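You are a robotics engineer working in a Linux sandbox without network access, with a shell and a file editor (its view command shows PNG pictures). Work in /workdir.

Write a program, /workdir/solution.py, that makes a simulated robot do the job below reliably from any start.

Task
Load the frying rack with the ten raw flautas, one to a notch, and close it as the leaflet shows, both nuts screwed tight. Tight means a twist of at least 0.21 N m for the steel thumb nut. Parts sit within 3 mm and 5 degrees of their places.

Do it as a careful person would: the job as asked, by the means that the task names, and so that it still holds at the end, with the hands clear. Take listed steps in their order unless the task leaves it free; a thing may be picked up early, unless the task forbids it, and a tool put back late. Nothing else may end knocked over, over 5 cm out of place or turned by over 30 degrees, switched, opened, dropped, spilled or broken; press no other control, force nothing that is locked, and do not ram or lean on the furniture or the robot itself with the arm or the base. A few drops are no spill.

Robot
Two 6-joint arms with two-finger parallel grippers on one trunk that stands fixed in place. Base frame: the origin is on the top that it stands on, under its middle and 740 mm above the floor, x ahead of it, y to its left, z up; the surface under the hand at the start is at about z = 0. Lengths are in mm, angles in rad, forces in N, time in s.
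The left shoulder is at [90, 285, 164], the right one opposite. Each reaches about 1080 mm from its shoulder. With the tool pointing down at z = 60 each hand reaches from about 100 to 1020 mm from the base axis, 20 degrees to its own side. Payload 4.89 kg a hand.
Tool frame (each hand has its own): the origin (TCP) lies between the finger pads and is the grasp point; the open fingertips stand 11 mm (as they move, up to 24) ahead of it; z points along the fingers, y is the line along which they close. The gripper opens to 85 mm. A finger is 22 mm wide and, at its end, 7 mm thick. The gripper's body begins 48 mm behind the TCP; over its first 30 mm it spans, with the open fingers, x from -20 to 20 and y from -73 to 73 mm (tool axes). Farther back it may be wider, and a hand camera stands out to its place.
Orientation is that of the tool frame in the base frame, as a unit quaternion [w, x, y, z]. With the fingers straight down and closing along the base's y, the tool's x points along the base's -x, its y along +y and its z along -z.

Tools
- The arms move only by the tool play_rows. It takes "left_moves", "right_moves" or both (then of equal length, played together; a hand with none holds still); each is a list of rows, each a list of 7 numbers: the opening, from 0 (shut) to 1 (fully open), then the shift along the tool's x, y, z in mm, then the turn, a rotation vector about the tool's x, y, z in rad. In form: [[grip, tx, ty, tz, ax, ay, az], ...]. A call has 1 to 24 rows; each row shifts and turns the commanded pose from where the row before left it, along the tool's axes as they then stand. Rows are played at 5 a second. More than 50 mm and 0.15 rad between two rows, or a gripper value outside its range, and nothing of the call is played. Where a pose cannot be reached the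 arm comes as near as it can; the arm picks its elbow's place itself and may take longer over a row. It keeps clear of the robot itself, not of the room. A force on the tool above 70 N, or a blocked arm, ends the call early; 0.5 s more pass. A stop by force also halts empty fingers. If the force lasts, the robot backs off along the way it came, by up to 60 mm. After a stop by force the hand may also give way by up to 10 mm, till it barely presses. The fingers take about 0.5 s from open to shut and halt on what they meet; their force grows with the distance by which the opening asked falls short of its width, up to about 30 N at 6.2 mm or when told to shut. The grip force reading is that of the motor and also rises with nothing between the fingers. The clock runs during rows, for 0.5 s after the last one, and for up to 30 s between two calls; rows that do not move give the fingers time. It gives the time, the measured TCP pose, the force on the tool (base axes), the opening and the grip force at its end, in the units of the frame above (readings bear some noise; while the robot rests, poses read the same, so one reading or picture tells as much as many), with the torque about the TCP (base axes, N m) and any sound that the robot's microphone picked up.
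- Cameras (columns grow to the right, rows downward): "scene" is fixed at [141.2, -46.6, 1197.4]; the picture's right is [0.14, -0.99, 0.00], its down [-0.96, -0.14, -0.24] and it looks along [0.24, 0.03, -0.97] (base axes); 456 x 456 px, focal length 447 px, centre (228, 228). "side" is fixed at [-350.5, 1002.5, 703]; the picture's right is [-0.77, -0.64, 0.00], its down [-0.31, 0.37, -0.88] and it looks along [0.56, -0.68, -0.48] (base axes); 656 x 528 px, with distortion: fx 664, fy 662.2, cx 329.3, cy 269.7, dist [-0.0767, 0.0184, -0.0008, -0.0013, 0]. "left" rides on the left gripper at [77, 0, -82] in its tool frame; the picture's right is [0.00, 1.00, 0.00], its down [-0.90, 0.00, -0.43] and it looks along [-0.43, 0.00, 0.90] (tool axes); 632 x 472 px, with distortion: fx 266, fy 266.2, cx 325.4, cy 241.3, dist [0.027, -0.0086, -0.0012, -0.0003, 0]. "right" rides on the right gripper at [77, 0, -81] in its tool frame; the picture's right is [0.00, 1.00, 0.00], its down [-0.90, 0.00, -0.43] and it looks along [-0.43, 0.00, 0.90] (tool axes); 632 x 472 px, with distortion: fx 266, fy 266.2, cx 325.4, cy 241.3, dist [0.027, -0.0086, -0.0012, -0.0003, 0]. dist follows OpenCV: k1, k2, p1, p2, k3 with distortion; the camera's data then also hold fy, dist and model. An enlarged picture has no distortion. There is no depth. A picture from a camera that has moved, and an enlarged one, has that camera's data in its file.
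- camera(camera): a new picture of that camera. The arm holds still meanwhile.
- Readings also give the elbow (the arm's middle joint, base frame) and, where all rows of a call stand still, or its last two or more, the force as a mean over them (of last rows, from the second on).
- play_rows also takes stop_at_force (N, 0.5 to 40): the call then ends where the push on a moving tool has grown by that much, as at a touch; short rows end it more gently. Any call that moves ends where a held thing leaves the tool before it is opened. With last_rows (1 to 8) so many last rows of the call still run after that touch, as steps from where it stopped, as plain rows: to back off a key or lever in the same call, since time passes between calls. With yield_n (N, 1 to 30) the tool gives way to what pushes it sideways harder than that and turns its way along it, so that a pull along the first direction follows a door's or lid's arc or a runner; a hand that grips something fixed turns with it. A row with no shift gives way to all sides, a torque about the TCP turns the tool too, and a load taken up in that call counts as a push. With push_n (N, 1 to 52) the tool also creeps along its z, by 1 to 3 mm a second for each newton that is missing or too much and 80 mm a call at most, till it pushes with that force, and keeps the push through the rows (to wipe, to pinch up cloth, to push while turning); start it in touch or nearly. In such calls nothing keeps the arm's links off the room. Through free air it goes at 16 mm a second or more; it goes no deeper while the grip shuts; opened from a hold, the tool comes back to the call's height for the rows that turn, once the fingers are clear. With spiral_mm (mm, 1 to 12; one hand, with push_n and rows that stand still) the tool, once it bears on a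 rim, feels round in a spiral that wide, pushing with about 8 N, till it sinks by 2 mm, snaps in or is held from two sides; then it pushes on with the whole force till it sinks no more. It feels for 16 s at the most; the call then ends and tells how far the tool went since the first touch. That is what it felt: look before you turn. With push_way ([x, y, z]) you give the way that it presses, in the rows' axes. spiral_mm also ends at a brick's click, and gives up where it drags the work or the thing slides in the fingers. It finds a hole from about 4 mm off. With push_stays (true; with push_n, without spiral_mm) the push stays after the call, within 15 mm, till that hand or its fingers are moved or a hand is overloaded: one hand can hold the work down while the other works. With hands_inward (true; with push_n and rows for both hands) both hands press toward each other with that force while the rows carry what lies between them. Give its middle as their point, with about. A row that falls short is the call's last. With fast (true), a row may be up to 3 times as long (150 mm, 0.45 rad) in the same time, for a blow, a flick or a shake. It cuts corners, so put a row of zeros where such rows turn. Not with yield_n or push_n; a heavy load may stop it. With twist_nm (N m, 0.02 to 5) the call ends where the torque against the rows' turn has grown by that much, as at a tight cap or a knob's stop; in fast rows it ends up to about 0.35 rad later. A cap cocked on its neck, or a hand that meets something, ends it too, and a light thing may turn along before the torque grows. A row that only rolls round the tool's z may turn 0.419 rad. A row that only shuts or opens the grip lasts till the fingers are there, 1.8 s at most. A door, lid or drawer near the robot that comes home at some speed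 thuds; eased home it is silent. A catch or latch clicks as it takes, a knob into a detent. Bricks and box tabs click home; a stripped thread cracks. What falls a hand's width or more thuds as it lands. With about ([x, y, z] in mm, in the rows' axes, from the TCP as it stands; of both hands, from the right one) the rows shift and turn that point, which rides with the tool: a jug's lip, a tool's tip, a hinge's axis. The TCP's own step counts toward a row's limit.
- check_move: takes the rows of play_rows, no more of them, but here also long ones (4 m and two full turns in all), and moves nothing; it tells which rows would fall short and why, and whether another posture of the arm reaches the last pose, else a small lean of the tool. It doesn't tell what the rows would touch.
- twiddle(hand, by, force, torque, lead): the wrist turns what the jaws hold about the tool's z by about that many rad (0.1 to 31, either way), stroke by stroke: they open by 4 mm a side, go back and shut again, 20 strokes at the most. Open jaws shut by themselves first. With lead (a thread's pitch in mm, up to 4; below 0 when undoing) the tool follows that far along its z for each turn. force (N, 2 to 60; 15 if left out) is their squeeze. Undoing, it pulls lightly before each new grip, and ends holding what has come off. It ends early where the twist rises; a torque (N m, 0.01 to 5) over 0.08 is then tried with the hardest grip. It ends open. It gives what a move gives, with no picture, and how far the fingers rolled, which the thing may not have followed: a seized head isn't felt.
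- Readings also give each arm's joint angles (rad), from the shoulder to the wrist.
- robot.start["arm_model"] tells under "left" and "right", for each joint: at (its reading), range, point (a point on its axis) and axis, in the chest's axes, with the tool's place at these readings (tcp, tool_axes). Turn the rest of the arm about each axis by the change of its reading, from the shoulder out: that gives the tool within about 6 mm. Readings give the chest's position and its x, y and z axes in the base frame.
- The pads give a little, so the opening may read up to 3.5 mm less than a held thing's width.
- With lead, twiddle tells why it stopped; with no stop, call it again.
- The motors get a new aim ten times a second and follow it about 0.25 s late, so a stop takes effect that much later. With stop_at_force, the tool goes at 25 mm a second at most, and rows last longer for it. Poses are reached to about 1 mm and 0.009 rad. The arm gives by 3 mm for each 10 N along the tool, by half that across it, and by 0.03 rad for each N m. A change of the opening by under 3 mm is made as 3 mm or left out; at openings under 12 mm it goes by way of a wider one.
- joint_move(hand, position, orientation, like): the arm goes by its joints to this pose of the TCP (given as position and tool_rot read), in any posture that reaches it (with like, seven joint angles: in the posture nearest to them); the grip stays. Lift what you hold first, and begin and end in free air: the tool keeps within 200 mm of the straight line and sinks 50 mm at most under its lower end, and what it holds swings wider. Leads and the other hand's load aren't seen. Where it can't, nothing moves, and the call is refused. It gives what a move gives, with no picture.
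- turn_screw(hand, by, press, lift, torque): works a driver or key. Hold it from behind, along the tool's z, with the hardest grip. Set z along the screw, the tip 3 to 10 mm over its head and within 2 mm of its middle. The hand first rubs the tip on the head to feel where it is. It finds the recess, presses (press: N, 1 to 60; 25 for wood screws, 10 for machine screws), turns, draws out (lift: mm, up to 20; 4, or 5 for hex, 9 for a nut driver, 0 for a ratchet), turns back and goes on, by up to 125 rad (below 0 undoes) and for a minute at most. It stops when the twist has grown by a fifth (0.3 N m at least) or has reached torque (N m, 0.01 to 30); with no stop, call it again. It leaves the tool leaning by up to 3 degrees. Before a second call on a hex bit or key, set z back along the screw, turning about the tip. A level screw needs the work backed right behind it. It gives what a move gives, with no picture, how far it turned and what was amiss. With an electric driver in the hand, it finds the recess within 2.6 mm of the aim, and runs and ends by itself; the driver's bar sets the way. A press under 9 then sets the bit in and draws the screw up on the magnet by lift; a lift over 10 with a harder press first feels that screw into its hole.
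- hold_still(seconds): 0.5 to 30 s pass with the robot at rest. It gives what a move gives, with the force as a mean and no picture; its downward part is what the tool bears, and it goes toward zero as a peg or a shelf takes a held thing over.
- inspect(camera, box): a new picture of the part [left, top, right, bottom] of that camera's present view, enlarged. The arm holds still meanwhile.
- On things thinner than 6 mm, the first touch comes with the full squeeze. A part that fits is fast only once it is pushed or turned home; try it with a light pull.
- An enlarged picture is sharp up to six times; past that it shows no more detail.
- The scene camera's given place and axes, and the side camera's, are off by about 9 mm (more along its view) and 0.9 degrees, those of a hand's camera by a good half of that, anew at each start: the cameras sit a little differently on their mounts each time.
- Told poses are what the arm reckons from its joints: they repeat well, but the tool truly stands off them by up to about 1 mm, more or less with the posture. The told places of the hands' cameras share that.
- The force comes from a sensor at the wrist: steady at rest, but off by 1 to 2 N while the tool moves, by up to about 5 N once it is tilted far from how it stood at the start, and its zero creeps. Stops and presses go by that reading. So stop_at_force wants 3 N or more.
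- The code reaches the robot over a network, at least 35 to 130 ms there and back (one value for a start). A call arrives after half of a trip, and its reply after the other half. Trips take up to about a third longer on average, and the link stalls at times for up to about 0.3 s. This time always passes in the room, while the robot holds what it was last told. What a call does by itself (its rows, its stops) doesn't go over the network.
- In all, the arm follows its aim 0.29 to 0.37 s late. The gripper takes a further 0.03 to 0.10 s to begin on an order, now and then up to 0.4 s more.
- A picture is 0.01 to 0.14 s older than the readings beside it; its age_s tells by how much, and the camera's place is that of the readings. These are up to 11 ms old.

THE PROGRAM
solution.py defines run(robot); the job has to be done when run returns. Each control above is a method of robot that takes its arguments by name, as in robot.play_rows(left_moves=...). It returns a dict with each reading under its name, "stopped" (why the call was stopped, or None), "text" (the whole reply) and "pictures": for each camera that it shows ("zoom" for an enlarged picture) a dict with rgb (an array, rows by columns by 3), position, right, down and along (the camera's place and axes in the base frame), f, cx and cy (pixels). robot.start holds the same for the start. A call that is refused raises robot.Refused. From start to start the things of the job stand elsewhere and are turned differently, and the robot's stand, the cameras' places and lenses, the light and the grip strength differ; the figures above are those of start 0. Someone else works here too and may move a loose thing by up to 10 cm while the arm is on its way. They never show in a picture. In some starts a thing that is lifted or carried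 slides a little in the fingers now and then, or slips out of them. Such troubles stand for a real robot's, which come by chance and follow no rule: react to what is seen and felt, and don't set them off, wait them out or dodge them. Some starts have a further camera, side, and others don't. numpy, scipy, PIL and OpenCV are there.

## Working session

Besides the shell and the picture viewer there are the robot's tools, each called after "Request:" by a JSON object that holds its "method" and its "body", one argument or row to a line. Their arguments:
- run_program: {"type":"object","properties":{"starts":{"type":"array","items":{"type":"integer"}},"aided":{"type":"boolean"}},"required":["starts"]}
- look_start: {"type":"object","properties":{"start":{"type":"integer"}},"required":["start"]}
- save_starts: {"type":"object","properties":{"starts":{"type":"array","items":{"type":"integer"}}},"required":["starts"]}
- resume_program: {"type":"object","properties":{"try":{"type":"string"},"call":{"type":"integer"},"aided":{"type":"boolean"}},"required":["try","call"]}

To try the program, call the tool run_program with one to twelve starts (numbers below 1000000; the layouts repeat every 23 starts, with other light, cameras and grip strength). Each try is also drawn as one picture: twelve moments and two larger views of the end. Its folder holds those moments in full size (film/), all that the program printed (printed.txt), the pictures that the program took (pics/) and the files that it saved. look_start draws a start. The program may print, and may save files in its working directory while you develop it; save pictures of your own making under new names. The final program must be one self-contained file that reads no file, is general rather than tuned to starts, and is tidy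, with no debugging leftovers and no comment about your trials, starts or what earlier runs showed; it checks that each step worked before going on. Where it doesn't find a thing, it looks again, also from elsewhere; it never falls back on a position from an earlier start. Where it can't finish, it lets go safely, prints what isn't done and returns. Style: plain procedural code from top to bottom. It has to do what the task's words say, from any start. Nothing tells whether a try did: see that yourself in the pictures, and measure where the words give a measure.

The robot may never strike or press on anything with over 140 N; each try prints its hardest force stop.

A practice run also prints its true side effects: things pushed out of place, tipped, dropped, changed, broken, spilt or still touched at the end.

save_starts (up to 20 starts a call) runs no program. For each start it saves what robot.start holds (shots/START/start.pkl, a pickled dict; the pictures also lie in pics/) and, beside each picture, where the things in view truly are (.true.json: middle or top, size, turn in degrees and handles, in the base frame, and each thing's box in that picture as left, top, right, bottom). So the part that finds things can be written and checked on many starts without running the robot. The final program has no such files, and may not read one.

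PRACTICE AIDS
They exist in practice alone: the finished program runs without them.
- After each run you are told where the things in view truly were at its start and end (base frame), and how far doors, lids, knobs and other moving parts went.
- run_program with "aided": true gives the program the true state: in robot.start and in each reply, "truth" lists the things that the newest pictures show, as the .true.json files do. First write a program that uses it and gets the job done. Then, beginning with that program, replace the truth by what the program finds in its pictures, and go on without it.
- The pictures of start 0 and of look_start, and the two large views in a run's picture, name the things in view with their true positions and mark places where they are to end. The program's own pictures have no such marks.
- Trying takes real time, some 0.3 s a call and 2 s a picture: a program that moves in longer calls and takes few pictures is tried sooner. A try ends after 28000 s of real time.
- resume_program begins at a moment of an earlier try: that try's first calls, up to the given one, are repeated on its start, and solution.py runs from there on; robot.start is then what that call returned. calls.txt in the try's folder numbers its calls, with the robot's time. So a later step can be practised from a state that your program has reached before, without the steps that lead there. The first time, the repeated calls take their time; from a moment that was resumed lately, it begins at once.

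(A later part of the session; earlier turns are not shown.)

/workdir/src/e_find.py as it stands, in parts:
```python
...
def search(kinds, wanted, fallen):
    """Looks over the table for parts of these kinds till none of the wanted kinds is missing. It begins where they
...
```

```bash
cd /workdir; ls src; grep -n "^def " solution.py | sed -n 1,200p
```

```text
a_geo.py
b_shapes.py
c_arms.py
d_vision.py
e_find.py
f_job.py
33:def shift(x=0.0, y=0.0, z=0.0):
39:def turn(x=0.0, y=0.0, z=0.0):
45:def inverse(T):
49:def apply(T, points):
53:def rotvec(T):
57:def heading(T):
61:def roll_of(T):
66:def wrap(angle, period=2 * np.pi):
70:def norm(v):
74:def unit(v):
78:def place_of(thing):
83:def flat(x, y, z, yaw=0.0):
90:def pointing(position, yaw, pitch=0.0):
95:def lean_and_yaw(T):
105:def box(x0, x1, y0, y1, z0, z1, seen=True):
111:def rod(frame, radius, z0, z1, bore=0.0, seen=True):
117:def drilled(solid, holes):
122:def teeth(z0, z1, seen):
130:def plate_frame():
162:def solids_of(parts):
167:def solids_but(*left_out):
171:def within(solid, points):
176:def distance(solid, points):
186:def hidden(points, eye, solids, margin=-0.3):
203:def line(a, b, step):
208:def circle(centre, radius, step):
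215:def solid_edges(solid, eye, step):
242:def outline(part, eye, step, others=()):
268:def call(name, **arguments):
280:def reading(name):
285:def tool():
289:def shoulder():
293:def posture(T):
311:def fingertip(width):
315:def fingers(width):
323:def skin(solids, step):
337:def hand_skin(width):
344:def kind_skin(kind):
348:def part_skin(part):
352:def gap(points, solids, most=30.0):
364:def obstacles(*left_out):
370:def clearance(T, width, solids, loaded=False):
381:def path(start, end, step):
404:def route(stations, step):
409:def aim():
414:def reckon(share):
422:def rows_for(frames):
428:def play(frames, **options):
447:def move(*stations):
459:def raised(T, z):
463:def passes(*stations):
472:def reachable(*stations):
477:def clear_way(goal):
498:def travel(goal):
505:def feel(goal, force, step=5.0):
510:def set_opening(width):
515:def park(wide=False):
523:def use(hand, wide=False):
535:def camera_frame(T):
539:def shoot(points, margin):
557:def project(picture, points):
562:def on_level(picture, pixels, z):
569:def in_view(picture, pixels, border=3):
573:def sample(image, pixels):
580:def yellowness(rgb):
584:def find_edges(image, light, blur, contrast):
601:def bin_of(ways):
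605:def edge_gaps(pixels, ways, size):
616:def keyed(pixels, ways):
621:def edges(picture, part):
642:def pixel_size(picture, point):
646:def seen_outline(picture, part, others):
654:def trace(picture, points, ways):
659:def match(picture, part, points, ways):
670:def leeway(picture, part):
675:def likeness(picture, part, others=()):
694:def coloured(picture, part, others):
717:def nudged(frame, about, change):
722:def slopes(picture, points, about, slack):
729:def fit(part, pictures, slack, about=None, others=()):
771:def sweep(picture, guesses, reach, count):
820:def parts_of(*kinds):
824:def loose(*kinds):
828:def missing(kind):
832:def least_likeness(kind):
837:def forget(part):
843:def move_rack(frame):
850:def viewing(target, away, yaw, pitch, aside=0.0):
857:def go_if_clear(goal):
864:def look_at(target, away, margin, twist=0.0):
875:def look_for(kind, target, away, margin, twist):
884:def rests(kind, fallen):
900:def fitted(part, pictures, slack, others):
908:def fitted_askew(part, pictures, slack):
924:def covers(kind):
930:def refit(part, pictures, slack):
941:def propped(part, eye):
964:def candidates(picture, kind, spot, level, fallen=False):
982:def likeliest_first(parts):
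986:def among(part, others):
991:def is_sure(part):
995:def has_room(part):
1005:def shows_whole(picture, part):
1010:def second_thoughts(part, picture, view):
1023:def examined(part, picture):
1041:def note(part, picture, fallen):
1052:def note_all(picture, kinds, spot, n, fallen, mistakes):
1073:def spots(hint, spacing):
1080:def search(kinds, wanted, fallen):
1102:def find_under(parts, kind):
1111:def find_rack():
1132:def rack_shape(dots, plates):
1139:def follow_rack(picture, slack, by_posts):
1156:def calibrate():
1217:def holds(part):
1223:def shut_on(part):
1232:def upright_pitch(axis):
1237:def fits_as_held(kind, axis):
1243:def detour(kind, axis):
1252:def small_grips(part):
1277:def grips(part):
1293:def effort(T):
1299:def best_first(options, room):
1312:def hands_for(parts):
1321:def way_in(frames, opening, solids):
1329:def choose_grip(parts):
1350:def drag(part):
1374:def take(parts):
1412:def look_in_hand(picture):
1428:def let_go():
1440:def free_spots(part):
1455:def handy(part, solids):
1463:def tipped(roll):
1468:def handle_spots(part):
1481:def home_spots(part):
1489:def set_down():
1522:def choose_seat(seat):
1543:def over_seat(part, seat, rise, aside=(0.0, 0.0)):
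1548:def height_over(seat):
1552:def slide_down(seat, rises, rest):
1585:def put_in(seat, drop):
1621:def count_as_seated(part):
1630:def confirm():
1651:def as_seen(part, picture, slack):
1665:def sits(part, seen):
1673:def twiddle(by, twist):
1680:def screw_on(nut):
1713:def leaflet():
1726:def steps_left():
1731:def work_on(kind, seat):
1761:def back_off():
1781:def set_up(robot):
1791:def survey():
1809:def load_and_close():
1830:def stand_clear():
1843:def run(robot):
```

```bash
cd /workdir; sed -n 1515,1850p solution.py; sed -n 1075,1330p runs/058_start266/calls.txt | cut -c1-150 | grep -v "play_rows\|check_move" | head -80
```

```text
                T = T @ inverse(tipped(roll_of(T)))
            part.update(frame=T, failures=-2, askew=False)
            move(aim() @ shift(z=-70))
            return
    raise GiveUp("there is no free spot for the " + kind)


def choose_seat(seat):
    """The turn of the held part on its seat that suits the arm best, and how far above the seat it is let go."""
    def room(option):
        width, strokes = WIDTH[kind] + RELEASE[kind], (0.8, -0.8) if kind == "nut" else ()
        free = clearance(option[1], width, solids) + (1 if kind == "flauta" else 0)
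        way = [shift(z=z) @ option[1] for z in (15, 40, 80)] + [option[1] @ turn(z=angle) for angle in strokes]
        return min([free] + [clearance(T, width, solids) + 2 for T in way if free > 1])

    part = S["held"]
    kind, solids, options = part["kind"], obstacles(), []
    angles = np.arange(0, 6.28, np.pi / 12 if kind in SMALL else np.pi)
    for angle, drop in itertools.product(angles, range(0, 24, 2) if kind == "spacer" else [0]):
        goal = shift(z=drop) @ S["rack"]["frame"] @ seat @ turn(z=angle) @ inverse(part["in hand"])
        if norm(lean_and_yaw(goal)[0]) < FITTING.get(kind, PITCHES)[1]:
            options.append((effort(goal) + drop / 10, goal, seat @ turn(z=angle), drop))
    for _, goal, turned, drop in itertools.islice(best_first(options, room), 30):
        if reachable(shift(z=120) @ goal, goal):
            return turned, drop
    return None


def over_seat(part, seat, rise, aside=(0.0, 0.0)):
    """The tool frame that has the part so far above its seat, and aside along x and y."""
    return shift(*aside, rise) @ S["rack"]["frame"] @ seat @ inverse(part["in hand"])


def height_over(seat):
    return place_of(S["held"])[2] - apply(S["rack"]["frame"], seat[:3, 3])[2]


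def slide_down(seat, rises, rest):
    """Lowers the held part along the posts, through these rises, till it bears at about the rise rest. Where it
    catches, it is rubbed to and fro under a light push, each time along another line. A plate that catches with one
    end turns between the fingers before the force grows much; the torque tells, and it mustn't go on till it wedges."""
    def lopsided():
        return part["kind"] in PLATES and norm((reading("wrist_torque") - level)[:2]) > 0.2

    def bears():
        return reading("force")[2] - hanging[2] > 2 or lopsided()

    part, hanging, level = S["held"], reading("force"), reading("wrist_torque")
    aside, strokes, last_free = np.zeros(2), 0, rises[0] + 3
    for rise in rises:
        strokes_so_far = strokes
        while feel(over_seat(part, seat, rise, aside), 3, step=2.0) or bears():
            caught, first = height_over(seat), strokes
            while strokes == first or bears():
                strokes += 1
                near_enough = 0 if strokes < 5 else 6 if strokes < 13 else 40 if part["kind"] == "spacer" else 12
                if caught < rest + near_enough:
                    return
                if strokes > 16 or lopsided() and rest + 8 < caught < last_free - 8:
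                    raise Setback("the %s catches on a post" % part["kind"])
                way = (1.7 + 0.1 * strokes) * np.array([np.cos(2.4 * strokes), np.sin(2.4 * strokes)])
                play([over_seat(part, seat, caught - 1.5, aside + np.sin(phase) * way)
                      for phase in np.arange(11) * np.pi / 5])
            aside += 0.12 * (reading("force") - hanging)[:2]
        if strokes == strokes_so_far:
            last_free = rise
    if rises[-1] > rest:
        feel(over_seat(part, seat, rest - 3, aside), 3, step=1.0)


def put_in(seat, drop):
    """Lowers the held part onto its seat in the rack, or to drop above it, and lets it go."""
    part = S["held"]
    kind, underside = part["kind"], apply(seat, kind_skin(part["kind"]))[:, 2].min()
    high, low = POST_TOP + 40 - underside, 24 if kind == "flauta" else POST_TOP + 10 - underside
    part["tries"] += 1
    part["bound for"] = seat
    travel(over_seat(part, seat, high))
    for rise, slack, margin in ((high, 2.0, 90), (low, 0.8, 50)):
        if rise == low and feel(over_seat(part, seat, low), 4):
            raise Setback("the %s met something above the rack" % kind)
        picture = shoot(part_skin(part), margin)
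        follow_rack(picture, slack, kind != "flauta")
        if not look_in_hand(picture) and rise == low and S["setbacks"] < 4:
            raise Setback("the %s doesn't show between the fingers" % kind)
    S["rack is"] = "known"
    move(over_seat(part, seat, low - 3))
    if kind == "flauta":
        feel(over_seat(part, seat, 0), 3, step=2.0)
        if height_over(seat) > 9:
            raise Setback("the flauta didn't go into its notch")
    else:
        rest = THREAD_START if kind == "nut" else drop
        last = rest if drop > 3 else rest + 4
        stops = np.array([POST_TOP - 2, POST_TOP - 6, SEAM + 3, SEAM - 1.5, SEAM - 5]) - underside
        if kind in PLATES:
            stops = np.linspace(stops[0], stops[-1], 10)
        slide_down(seat, [*stops[stops > last + 1], last], rest)
    if kind != "nut":
        let_go()
    S["held"] = None
    count_as_seated(part)
    if kind != "nut":
        move(over_seat(part, seat, max(low + 25, 70)))


def count_as_seated(part):
    """Takes a part to be on the seat that it was bound for, till a look tells otherwise."""
    seat = part.pop("bound for")
    part.update(seat=seat, frame=S["rack"]["frame"] @ seat, placings=part.get("placings", 0) + 1, askew=False)
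    if part["kind"] != "nut":
        S["to confirm"] = [other for other in parts_of(part["kind"]) if "seat" in other and (
            other is part or part["kind"] == "flauta" and abs(other["seat"][2, 3] - seat[2, 3]) < 1)]


def confirm():
    """Sees that the parts just placed sit on their seats, from up to three sides; one that doesn't is loose again."""
    kind = S["to confirm"][0]["kind"]
    points = np.concatenate([part_skin(part) for part in S["to confirm"]])
    for twist in (None, 0.0, 0.9):
        picture = shoot(points, 50) if twist is None else look_at(points.mean(0), 280, 130, twist)
        if picture:
            follow_rack(picture, 1.5, False)
            found = [as_seen(part, picture, 1.5 if twist is None else 3.5) for part in S["to confirm"]]
            astray = [(part, seen) for part, seen in zip(S["to confirm"], found) if not sits(part, seen)]
            S["to confirm"] = [part for part, _ in astray]
        if not S["to confirm"]:
            return
    S["to confirm"] = []
    for part, seen in astray:
        part.update({"frame": seen["frame"], "askew": True, "bound for": part.pop("seat")})
        if seen["likeness"] < least_likeness(kind) - 0.1:
            forget(part)
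    raise Setback("a %s isn't on its seat" % kind)


def as_seen(part, picture, slack):
    """A part that counts as seated, as a picture shows it. The ends of a plate may have stayed up the posts."""
    others, rises = solids_but(part), np.arange(0, POST_TOP + 5 - place_of(part)[2], 5)
    seen = fitted(dict(part, askew=False), [picture], slack, others)
    if part["kind"] not in PLATES:
        return seen
    frames = [part["frame"] @ shift(z=(a + b) / 2) @ turn(y=np.arctan((a - b) / 2 / POST))
              for a, b in itertools.product(rises, repeat=2)]
    frames.sort(key=lambda T: -likeness(picture, dict(part, frame=T, play=2.5), others))
    stuck = likeliest_first(fit(dict(part, frame=T), [picture], [3, 3, 3, 0.08, 0.015, 0.02], T, others)
                            for T in frames[:6])[0]
    return stuck if stuck["likeness"] > seen["likeness"] + 0.08 else seen


def sits(part, seen):
    """Whether a part is seen where it counts as seated. Notches and posts leave it play in one direction at most."""
    error = abs(inverse(part["frame"]) @ seen["frame"])
    (along, across, up), tilt = error[:3, 3], error[2, 0] * (part["kind"] in PLATES)
    return (seen["likeness"] > least_likeness(part["kind"]) - 0.2 and along < 1.8 + 0.6 * part["placings"]
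            and across < 5 and up < 3.5 and tilt < 0.025)


def twiddle(by, twist):
    """Turns the nut between the fingers by so many rad, or till it is tight. Gives whether the twist got there."""
    reply = call("twiddle", hand=S["hand"], by=by, force=15, torque=twist, lead=np.copysign(PITCH_OF_THREAD, by))
    S["opening"][S["hand"]], S["aim"][S["hand"]] = float(reading("width")), tool()
    return "torque" in (reply["stopped"] or "")


def screw_on(nut):
    """Gives the nut that was last put on a post some turns. It is tight once the twist is reached on its seat."""
    if "rise" in nut:
        over = over_seat(nut, nut["seat"], 70)
        if norm(tool()[:3, 3] - over[:3, 3]) > 15:
            travel(over)
        set_opening(WIDTH["nut"] + SPARE["nut"])
        picture = shoot(part_skin(nut), 60)
        follow_rack(picture, 1.0, True)
        lifted = dict(nut, frame=shift(z=nut["rise"]) @ nut["frame"])
        seen = fit(lifted, [picture], [0.7, 0.7, 2.5, 0, 0, 0], others=solids_but(nut))
        if seen["likeness"] < 0.35:
            forget(nut)
            raise Setback("the nut isn't on its post")
        nut["rise"] = place_of(seen)[2] - place_of(nut)[2]
        if nut["stopped"] and nut["rise"] < 2.5:
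            nut["tight"] = True
            return
        grip = seen["frame"] @ inverse(nut["in hand"])
        move(shift(z=25) @ grip)
        if feel(grip, 4, step=3.5):
            raise Setback("the fingers met something beside the nut")
        if nut["stopped"]:
            twiddle(-6, TWIST)
    nut.update(rise=nut.get("rise", THREAD_START), stopped=False, rounds=nut.get("rounds", 0) + 1)
    before = tool()[2, 3]
    nut["stopped"] = twiddle(25, TWIST if nut["rounds"] < 6 else LEAST_TWIST)
    nut["rise"] = max(nut["rise"] + tool()[2, 3] - before, 0)
    move(over_seat(nut, nut["seat"], 70))


# ---------------------------------------------------------------- the job

def leaflet():
    """What goes into the rack, in its order: the kind of each part and its seat in the rack's frame. The notches are
    filled from the right, so that no flauta is carried over the others."""
    def flautas(z):
        return [("flauta", flat(x, 0, z, np.pi / 2)) for x in NOTCHES[::1 if S["rack"]["frame"][1, 0] > 0 else -1]]

    def pair(kind, z):
        return [(kind, shift(x, 0, z)) for x in (-POST, POST)]

    return (flautas(25.5) + pair("spacer", 28.5) + [("tier", shift(z=43.5))] + flautas(63.5) + pair("spacer", 66.5)
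            + [("grid", shift(z=81.5)), ("handle", shift(z=89.5))] + pair("nut", 108.5))


def steps_left():
    done = [part["seat"][:3, 3] for part in S["parts"] if "seat" in part and part.get("tight", part["kind"] != "nut")]
    return [(kind, seat) for kind, seat in leaflet() if not any(norm(seat[:3, 3] - place) < 1 for place in done)]


def work_on(kind, seat):
    """Does what comes next on the way to getting a part of this kind onto its seat."""
    if S["rack is"] == "lost":
        if S["held"] and kind in PLATES:
            set_down()
        return find_rack()
    if S["to confirm"]:
        return confirm()
    for nut in parts_of("nut"):
        if "seat" in nut and not nut.get("tight"):
            return screw_on(nut)
    if not S["held"]:
        if kind in S["to seek"] or not loose(kind):
            if S["searches"] > 7 or S["not found"].count(kind) > 2:
                raise GiveUp("no %s is to be found within reach" % kind)
            S["searches"] += 1
            search(SMALL if kind in SMALL else PLATES if kind in PLATES else [kind], [kind], True)
        if not loose(kind):
            S["not found"].append(kind)
            raise Setback("no %s was seen" % kind)
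        in_the_way = [part for part in loose(kind) if distance(SHAPES["base"][0], apply(
            inverse(S["rack"]["frame"]), part_skin(part) * [1, 1, 0])).min() < 8]
        take(in_the_way or loose(kind))
    choice = S["held"]["tries"] < 3 and fits_as_held(kind, S["held"]["in hand"][:3, 2]) and choose_seat(seat)
    if choice:
        put_in(*choice)
    else:
        set_down()


def back_off():
    """Takes the hand out of whatever it was doing. A part that was lost right over its seat may well be on it."""
    part = S["held"]
    over_it = part and "bound for" in part and norm((S["rack"]["frame"] @ part["bound for"] - part["frame"])[:2, 3]) < 6
    if part and not holds(part):
        S["held"] = None
        if over_it:
            part.update(rise=THREAD_START, stopped=False)
            count_as_seated(part)
        else:
            forget(part)
    elif part and part["tries"] == (1 if part["kind"] in PLATES else 2):
        S["rack is"] = "lost"
    ways_out = [raised(aim(), 190), aim() @ shift(z=-70)][::1 if over_it else -1] if aim()[2, 3] < 190 else []
    for T in filter(passes, ways_out):
        with contextlib.suppress(FellShort):
            play(route([T], 14.0))
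            return


def set_up(robot):
    start = robot.start
    rack = dict(kind="base", frame=shift(340, 20))
    S.update(robot=robot, reading=start, hand="right", held=None, parts=[], rack=rack, aim={}, floor={},
             opening={hand: FULL_OPENING for hand in SIDE}, mount={hand: np.eye(4) for hand in SIDE},
             shoulders={hand: np.add(start["arm_model"][hand]["point"][0], start["chest position"]) for hand in SIDE})
    S.update({"to confirm": [], "to seek": set(), "last seen": {}, "not found": [], "searches": 0, "rack is": "lost"})
    S["lens"] = {hand: start["pictures"][hand] for hand in SIDE}


def survey():
    """Calibrates both cameras and finds all parts."""
    use("right")
    find_rack()
    if missing("base"):
        S["parts"].append(S["rack"])
    calibrate()
    search(PLATES, PLATES, False)
    find_under(loose(*PLATES), "tray")
    search(SMALL, SMALL, False)
    use("left")
    calibrate()
    search(["flauta"], ["flauta"], False)
    find_under(loose("flauta"), "board")
    S["homes"] = [dict(part) for part in loose("flauta", *PLATES)]
    S["rack is"] = "known"


def load_and_close():
    attempts, setbacks, troubled = [], [], False
    while steps_left():
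        step = len(steps_left())
        attempts.append(step)
        S["setbacks"] = setbacks.count(step)
        if attempts.count(step) > 20:
            raise GiveUp("a %s wouldn't go into its place" % steps_left()[0][0])
        try:
            if troubled:
                back_off()
            troubled = False
            if "homes" not in S:
                survey()
            work_on(*steps_left()[0])
        except Setback as setback:
            print("Trying again:", setback)
            setbacks.append(step)
            troubled = True


def stand_clear():
    """Puts down what is still held and takes both hands aside."""
    for _ in range(3):
        try:
            back_off()
            if S["held"]:
                set_down()
            use("left")
            return use("right")
        except (GiveUp, Setback) as why:
            print("The hands aren't clear yet:", why)


def run(robot):
    set_up(robot)
    try:
        load_and_close()
        print("The rack is loaded and closed, and both nuts are tight.")
    except GiveUp as why:
        print("Stopped, as %s. Not yet in place: %s." % (why, ", ".join(kind for kind, _ in steps_left())))
    stand_clear()
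1079 1909.0 s twiddle
1082 1914.2 s inspect
1085 1983.1 s twiddle
1088 1988.3 s inspect
1091 2018.2 s twiddle
1094 2021.3 s inspect
1100 2028.3 s inspect
1102 2033.0 s inspect
1112 2044.5 s inspect
1116 2050.5 s inspect
1121 2060.3 s inspect
1123 2065.1 s inspect
1128 2072.6 s inspect
1140 2091.8 s inspect
1142 2096.5 s inspect
1150 2107.0 s inspect
1152 2111.3 s inspect
1158 2141.4 s twiddle
1161 2144.8 s inspect
1164 2213.8 s twiddle
1167 2219.4 s inspect
1170 2289.4 s twiddle
1173 2295.0 s inspect
1176 2365.2 s twiddle
1179 2370.8 s inspect
1182 2438.1 s twiddle
1185 2443.7 s inspect
1188 2513.8 s twiddle
1191 2519.4 s inspect
1194 2586.5 s twiddle
1197 2592.1 s inspect
1200 2662.0 s twiddle
1203 2667.6 s inspect
1206 2736.8 s twiddle
1209 2742.5 s inspect
1212 2810.8 s twiddle
1215 2816.3 s inspect
1218 2883.5 s twiddle
1221 2889.1 s inspect
1224 2956.1 s twiddle
1227 2961.7 s inspect
1230 3029.2 s twiddle
1233 3034.8 s inspect
1236 3103.4 s twiddle
1239 3108.9 s inspect
1242 3176.7 s twiddle
1245 3182.2 s inspect
1248 3250.8 s twiddle
1251 3256.3 s inspect
1254 3325.8 s twiddle
```

```bash
cd /workdir; cat > sheet266.py <<'E'
import glob,re
from PIL import Image,ImageDraw
fs=sorted(glob.glob('runs/058_start266/pics/*_zoom.png'),key=lambda f:int(re.search(r'/(\d+)_zoom',f).group(1)))
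fs=fs[-36:-6]
W=330;H=250
im=Image.new('RGB',(W*6,H*5))
for i,f in enumerate(fs):
    p=Image.open(f).convert('RGB');p.thumbnail((W,H))
    ImageDraw.Draw(p).text((3,3),f.split('/')[-1],fill=(255,0,0))
    im.paste(p,((i%6)*W,(i//6)*H))
im.save('sheet266.png')
E
python3 sheet266.py
```

```text
(no output)
```

View /workdir/sheet266.png

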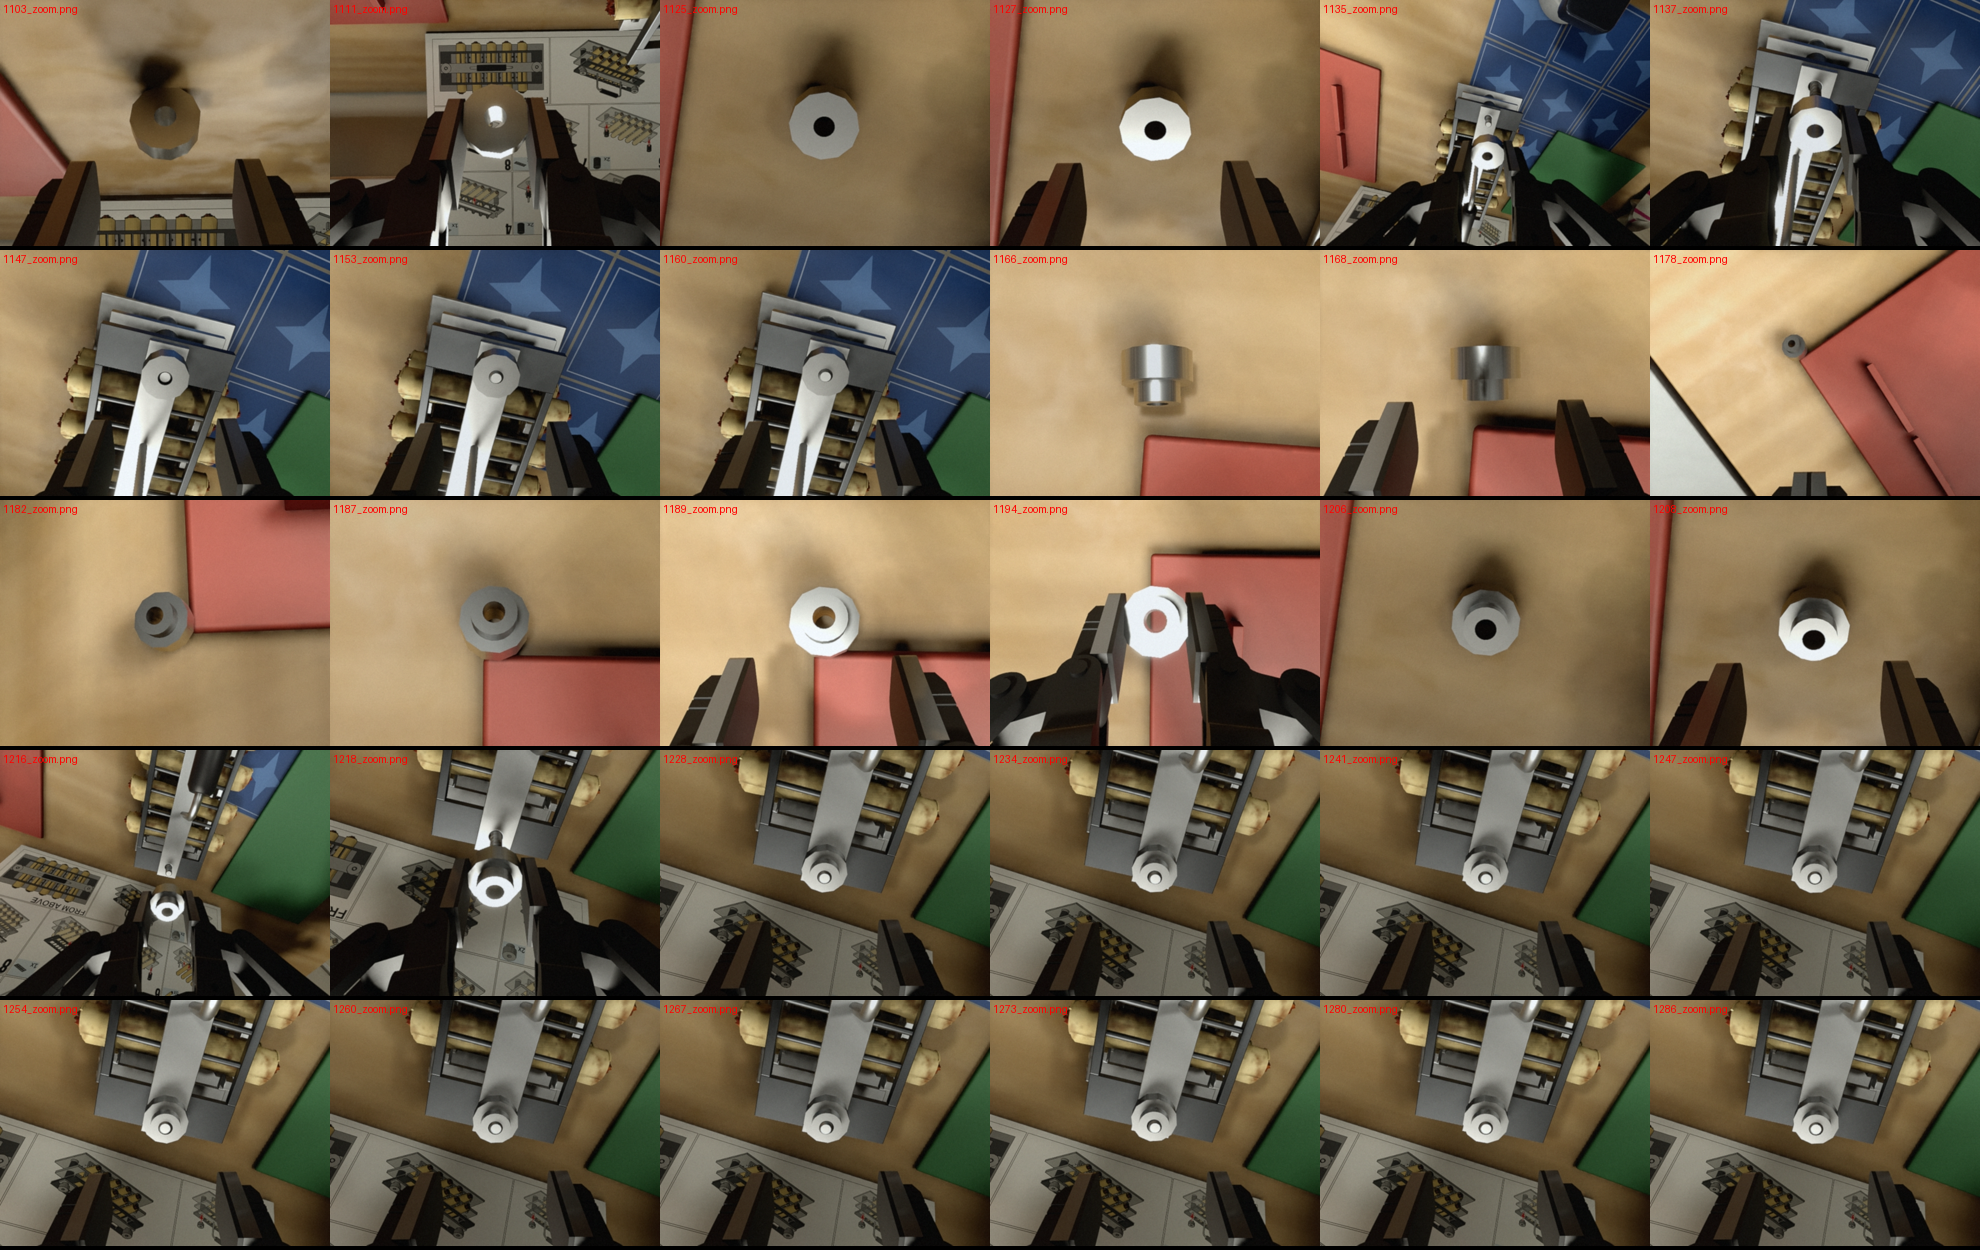

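```bash
cd /workdir; sed -n 1,32p solution.py; sed -n 100,262p solution.py
```

```text
"""Loads the frying rack with ten flautas and closes it in the leaflet's order.

Lengths are in mm and angles in rad. A frame is a 4 x 4 matrix, in the base frame unless its name says otherwise.
"""
import contextlib
import functools
import itertools

import cv2
import numpy as np
from scipy import ndimage
from scipy.optimize import least_squares
from scipy.spatial import cKDTree
from scipy.spatial.transform import Rotation

S = {}  # all that is known about the robot and the things on the table


class GiveUp(Exception):
    """The job can't go on; the message tells why."""


class Setback(Exception):
    """A step went wrong in a way that a new attempt may mend."""


class FellShort(Setback):
    """The arm came to the end of its reach on its way; another way may do."""


# ---------------------------------------------------------------- frames



# ---------------------------------------------------------------- shapes
# A shape is a list of solids. A part is a dict with its kind (the name of its shape) and its frame.

def box(x0, x1, y0, y1, z0, z1, seen=True):
    """A block; seen tells whether its edges are looked for in pictures."""
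    low, high = np.array([x0, y0, z0], float), np.array([x1, y1, z1], float)
    return dict(frame=shift(*(low + high) / 2), half=abs(high - low) / 2, round=False, seen=seen, holes=[])


def rod(frame, radius, z0, z1, bore=0.0, seen=True):
    """A round bar along the z of a frame, with the radius of its bore."""
    return dict(frame=frame @ shift(z=(z0 + z1) / 2), half=np.array([radius, radius, abs(z1 - z0) / 2]),
                round=True, seen=seen, holes=[(0, 0, bore)] if bore else [])


def drilled(solid, holes):
    x0, y0 = solid["frame"][:2, 3]
    return dict(solid, holes=[(x - x0, y - y0, radius) for x, y, radius in holes])


def teeth(z0, z1, seen):
    """The teeth between the notches: blocks with narrower tops, of which only the upper faces are looked for."""
    spans = [(x - 7.5, x + 7.5, 3) for x in (-60.75, -20.25, 20.25, 60.75)] + [(-106, -93.75, 2), (93.75, 106, 2)]
    blocks = [box(x0, x1, y - 3, y + 3, z0, z1 - 4.5, seen=False) for x0, x1, _ in spans for y in (-RAIL, RAIL)]
    return blocks + [dict(box(x0 + cut, x1 - cut, y - 3, y + 3, z1 - 4.5, z1, seen and cut == 3), sides=False)
                     for x0, x1, cut in spans for y in (-RAIL, RAIL)]


def plate_frame():
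    ends = [drilled(box(s * 108, s * 136, -45, 45, 0, 8), [(s * POST, 0, 5)]) for s in (-1, 1)]
    return ends + [box(-110, 110, y - w, y + w, 0, 8) for y, w in ((-RAIL, 3), (0, 7), (RAIL, 3))]


POST, POST_TOP, RAIL, ROD_PITCH, BAR = 122.0, 117.0, 42.0, 20.7, 75.7
NOTCHES = (-81.0, -40.5, 0.0, 40.5, 81.0)
DOTS = np.array([(11.5 * i, 14.0 * j, 8.0) for i in range(-8, 9) for j in range(-2, 3)])
ALONG_X, ALONG_Y = turn(y=np.pi / 2), turn(x=np.pi / 2)
SHAPES = {
    "base": [drilled(box(-138, 138, -60, 60, 0, 8), [(x, y, 2.25) for x, y, _ in DOTS])]
    + [box(-101, 101, y - 3, y + 3, 8, 13, seen=False) for y in (-RAIL, RAIL)] + teeth(13, 27, False)
    + [rod(shift(x), 11, 8, 13.5) for x in (-POST, POST)]
    + [dict(rod(shift(x), 3.9, 13.5, POST_TOP - 2), ends=False) for x in (-POST, POST)]
    + [dict(rod(shift(x), 3.05, POST_TOP - 0.5, POST_TOP), sides=False) for x in (-POST, POST)],
    "tier": plate_frame() + teeth(8, 21, True),
    "grid": plate_frame() + [rod(shift(ROD_PITCH * i, 0, 4) @ ALONG_Y, 1.5, -40, 40) for i in range(-4, 5)],
    "handle": [dict(drilled(box(-136, 136, -12.8, 12.8, 0, 5), [(-POST, 0, 5), (POST, 0, 5)]), polished=True),
               dict(rod(shift(z=BAR) @ ALONG_X, 8.9, -38, 38), ends=False),
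               dict(rod(shift(z=BAR) @ ALONG_X, 6.7, -40, 40), sides=False),
               rod(shift(z=BAR) @ ALONG_X, 3, -55, 55, seen=False)]
    + [dict(rod(shift(x), 1.8, 5, 60), ends=False) for x in (-55.3, 55.3)]
    + [rod(shift(x), 3, 60, BAR, seen=False) for x in (-55.3, 55.3)],
    "tray": [box(-143.5, 143.5, -148.5, 148.5, 0, 8)]
    + [dict(box(-105, 105, y - 4, y + 4, 8, 20), sides=False) for y in (-84.5, 84.5)],
    "board": [box(-143.5, 143.5, -124, 124, 0, 8)],
    "spacer": [rod(np.eye(4), 11, -15, 15, bore=4.5)],
    "nut": [rod(np.eye(4), 13.75, -6, 6, bore=4.3), rod(np.eye(4), 9, -14, -6, bore=4.3)],
    "flauta": [rod(ALONG_X, 12, -66, 66)],
}


def solids_of(parts):
    return [dict(solid, frame=part["frame"] @ solid["frame"])
            for part in parts for solid in part.get("shape", SHAPES[part["kind"]])]


def solids_but(*left_out):
    return solids_of(part for part in S["parts"] if not any(part is other for other in left_out))


def within(solid, points):
    """Points in the solid's own frame."""
    return (points - solid["frame"][:3, 3]) @ solid["frame"][:3, :3]


def distance(solid, points):
    """How far the points lie outside a solid; below 0 inside it."""
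    p = abs(within(solid, points))
    if solid["round"]:
        d = np.stack([np.hypot(p[..., 0], p[..., 1]), p[..., 2]], -1) - solid["half"][1:]
    else:
        d = p - solid["half"]
    return norm(np.maximum(d, 0)) + np.minimum(d.max(-1), 0)


def hidden(points, eye, solids, margin=-0.3):
    """Which points can't be seen from the eye; the solids count as grown by the margin."""
    out = np.zeros(len(points), bool)
    for solid in solids:
        start, half = within(solid, eye), solid["half"] + margin
        way = within(solid, points) - start + 1e-9
        a, b = (-half - start) / way, (half - start) / way
        enter, leave = np.minimum(a, b).max(1), np.maximum(a, b).min(1)
        if solid["round"]:
            square = (way[:, :2] ** 2).sum(1)
            nearest = -way[:, :2] @ start[:2] / square
            depth = np.sqrt(np.maximum(nearest ** 2 + (half[0] ** 2 - start[:2] @ start[:2]) / square, 0))
            enter, leave = np.maximum(enter, nearest - depth), np.minimum(leave, nearest + depth)
        out |= (enter < leave) & (enter < 1) & (leave > 0)
    return out


def line(a, b, step):
    n = max(int(norm(b - a) / step), 3)
    return a + (np.arange(n)[:, None] + 0.5) / n * (b - a), np.tile(unit(b - a), (n, 1))


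def circle(centre, radius, step):
    n = max(int(2 * np.pi * radius / step), 6)
    angle = np.arange(n) * 2 * np.pi / n
    cos, sin, zero = np.cos(angle), np.sin(angle), np.zeros(n)
    return centre + radius * np.stack([cos, sin, zero], 1), np.stack([-sin, cos, zero], 1)


def solid_edges(solid, eye, step):
    """The edges of one solid that face the eye, as pairs of points and their directions, in the solid's frame.
    A polished face that is seen at a glancing angle mirrors what it stands on, and doesn't show."""
    eye, half, edges = within(solid, eye), solid["half"], []
    before = half + 0.45 * norm(eye) * solid.get("polished", False)
    for side in (-1, 1):
        face_shows = side * eye[2] > before[2]
        if face_shows:
            edges += [circle([x, y, side * half[2]], r, step / 2) for x, y, r in solid["holes"]]
        if solid["round"]:
            points, ways = circle([0, 0, side * half[2]], half[0], step * 0.7)
            shows = face_shows | (points[:, :2] @ eye[:2] > half[0] ** 2) & solid.get("sides", True)
            if solid.get("ends", True):
                edges.append((points[shows], ways[shows]))
            if solid.get("sides", True) and norm(eye[:2]) > half[0] + 0.12 * abs(eye[2]):
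                angle = np.arctan2(eye[1], eye[0]) + side * np.arccos(half[0] / norm(eye[:2]))
                middle = half[0] * np.array([np.cos(angle), np.sin(angle), 0])
                edges.append(line(middle - [0, 0, half[2]], middle + [0, 0, half[2]], step))
    if not solid["round"]:
        for axis, signs in itertools.product(range(3), itertools.product((-1, 1), repeat=2)):
            corner = np.insert(signs, axis, 0)
            if (corner * eye > before).any() and half[axis] > 5 if solid.get("sides", True) else corner[2] > 0:
                reach = np.eye(3)[axis] * half
                edges.append(line(corner * half - reach, corner * half + reach, step))
    return edges


def outline(part, eye, step, others=()):
    """Points on the edges of a part that show from the eye, and the edges' directions there."""
    solids, points, ways = solids_of([part]), [], []
    for solid in solids:
        if solid["seen"]:
            p, w = map(np.concatenate, zip(*solid_edges(solid, eye, step), np.zeros((2, 0, 3))))
            p = apply(solid["frame"], p)
            free = np.all([distance(other, p) > 0.3 for other in solids if other is not solid] + [p[:, 2] > -99], 0)
            points.append(p[free])
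            ways.append(w[free] @ solid["frame"][:3, :3].T)
    points, ways = np.concatenate(points), np.concatenate(ways)
    shows = ~hidden(points, eye, solids + list(others))
    return points[shows], ways[shows]


# ---------------------------------------------------------------- the arms
SIDE = {"right": 1.0, "left": -1.0}
FULL_OPENING = 85.0
WRIST_TO_TCP, WRIST_OUT, WRIST_SIDE = 242.0, 100.0, 133.5
CAMERA = shift(77, 0, -82) @ turn(y=-0.444) @ turn(z=np.pi / 2)  # as told, in the tool's frame
TABLE = box(-500, 1500, -1500, 1500, -100, 0)
```

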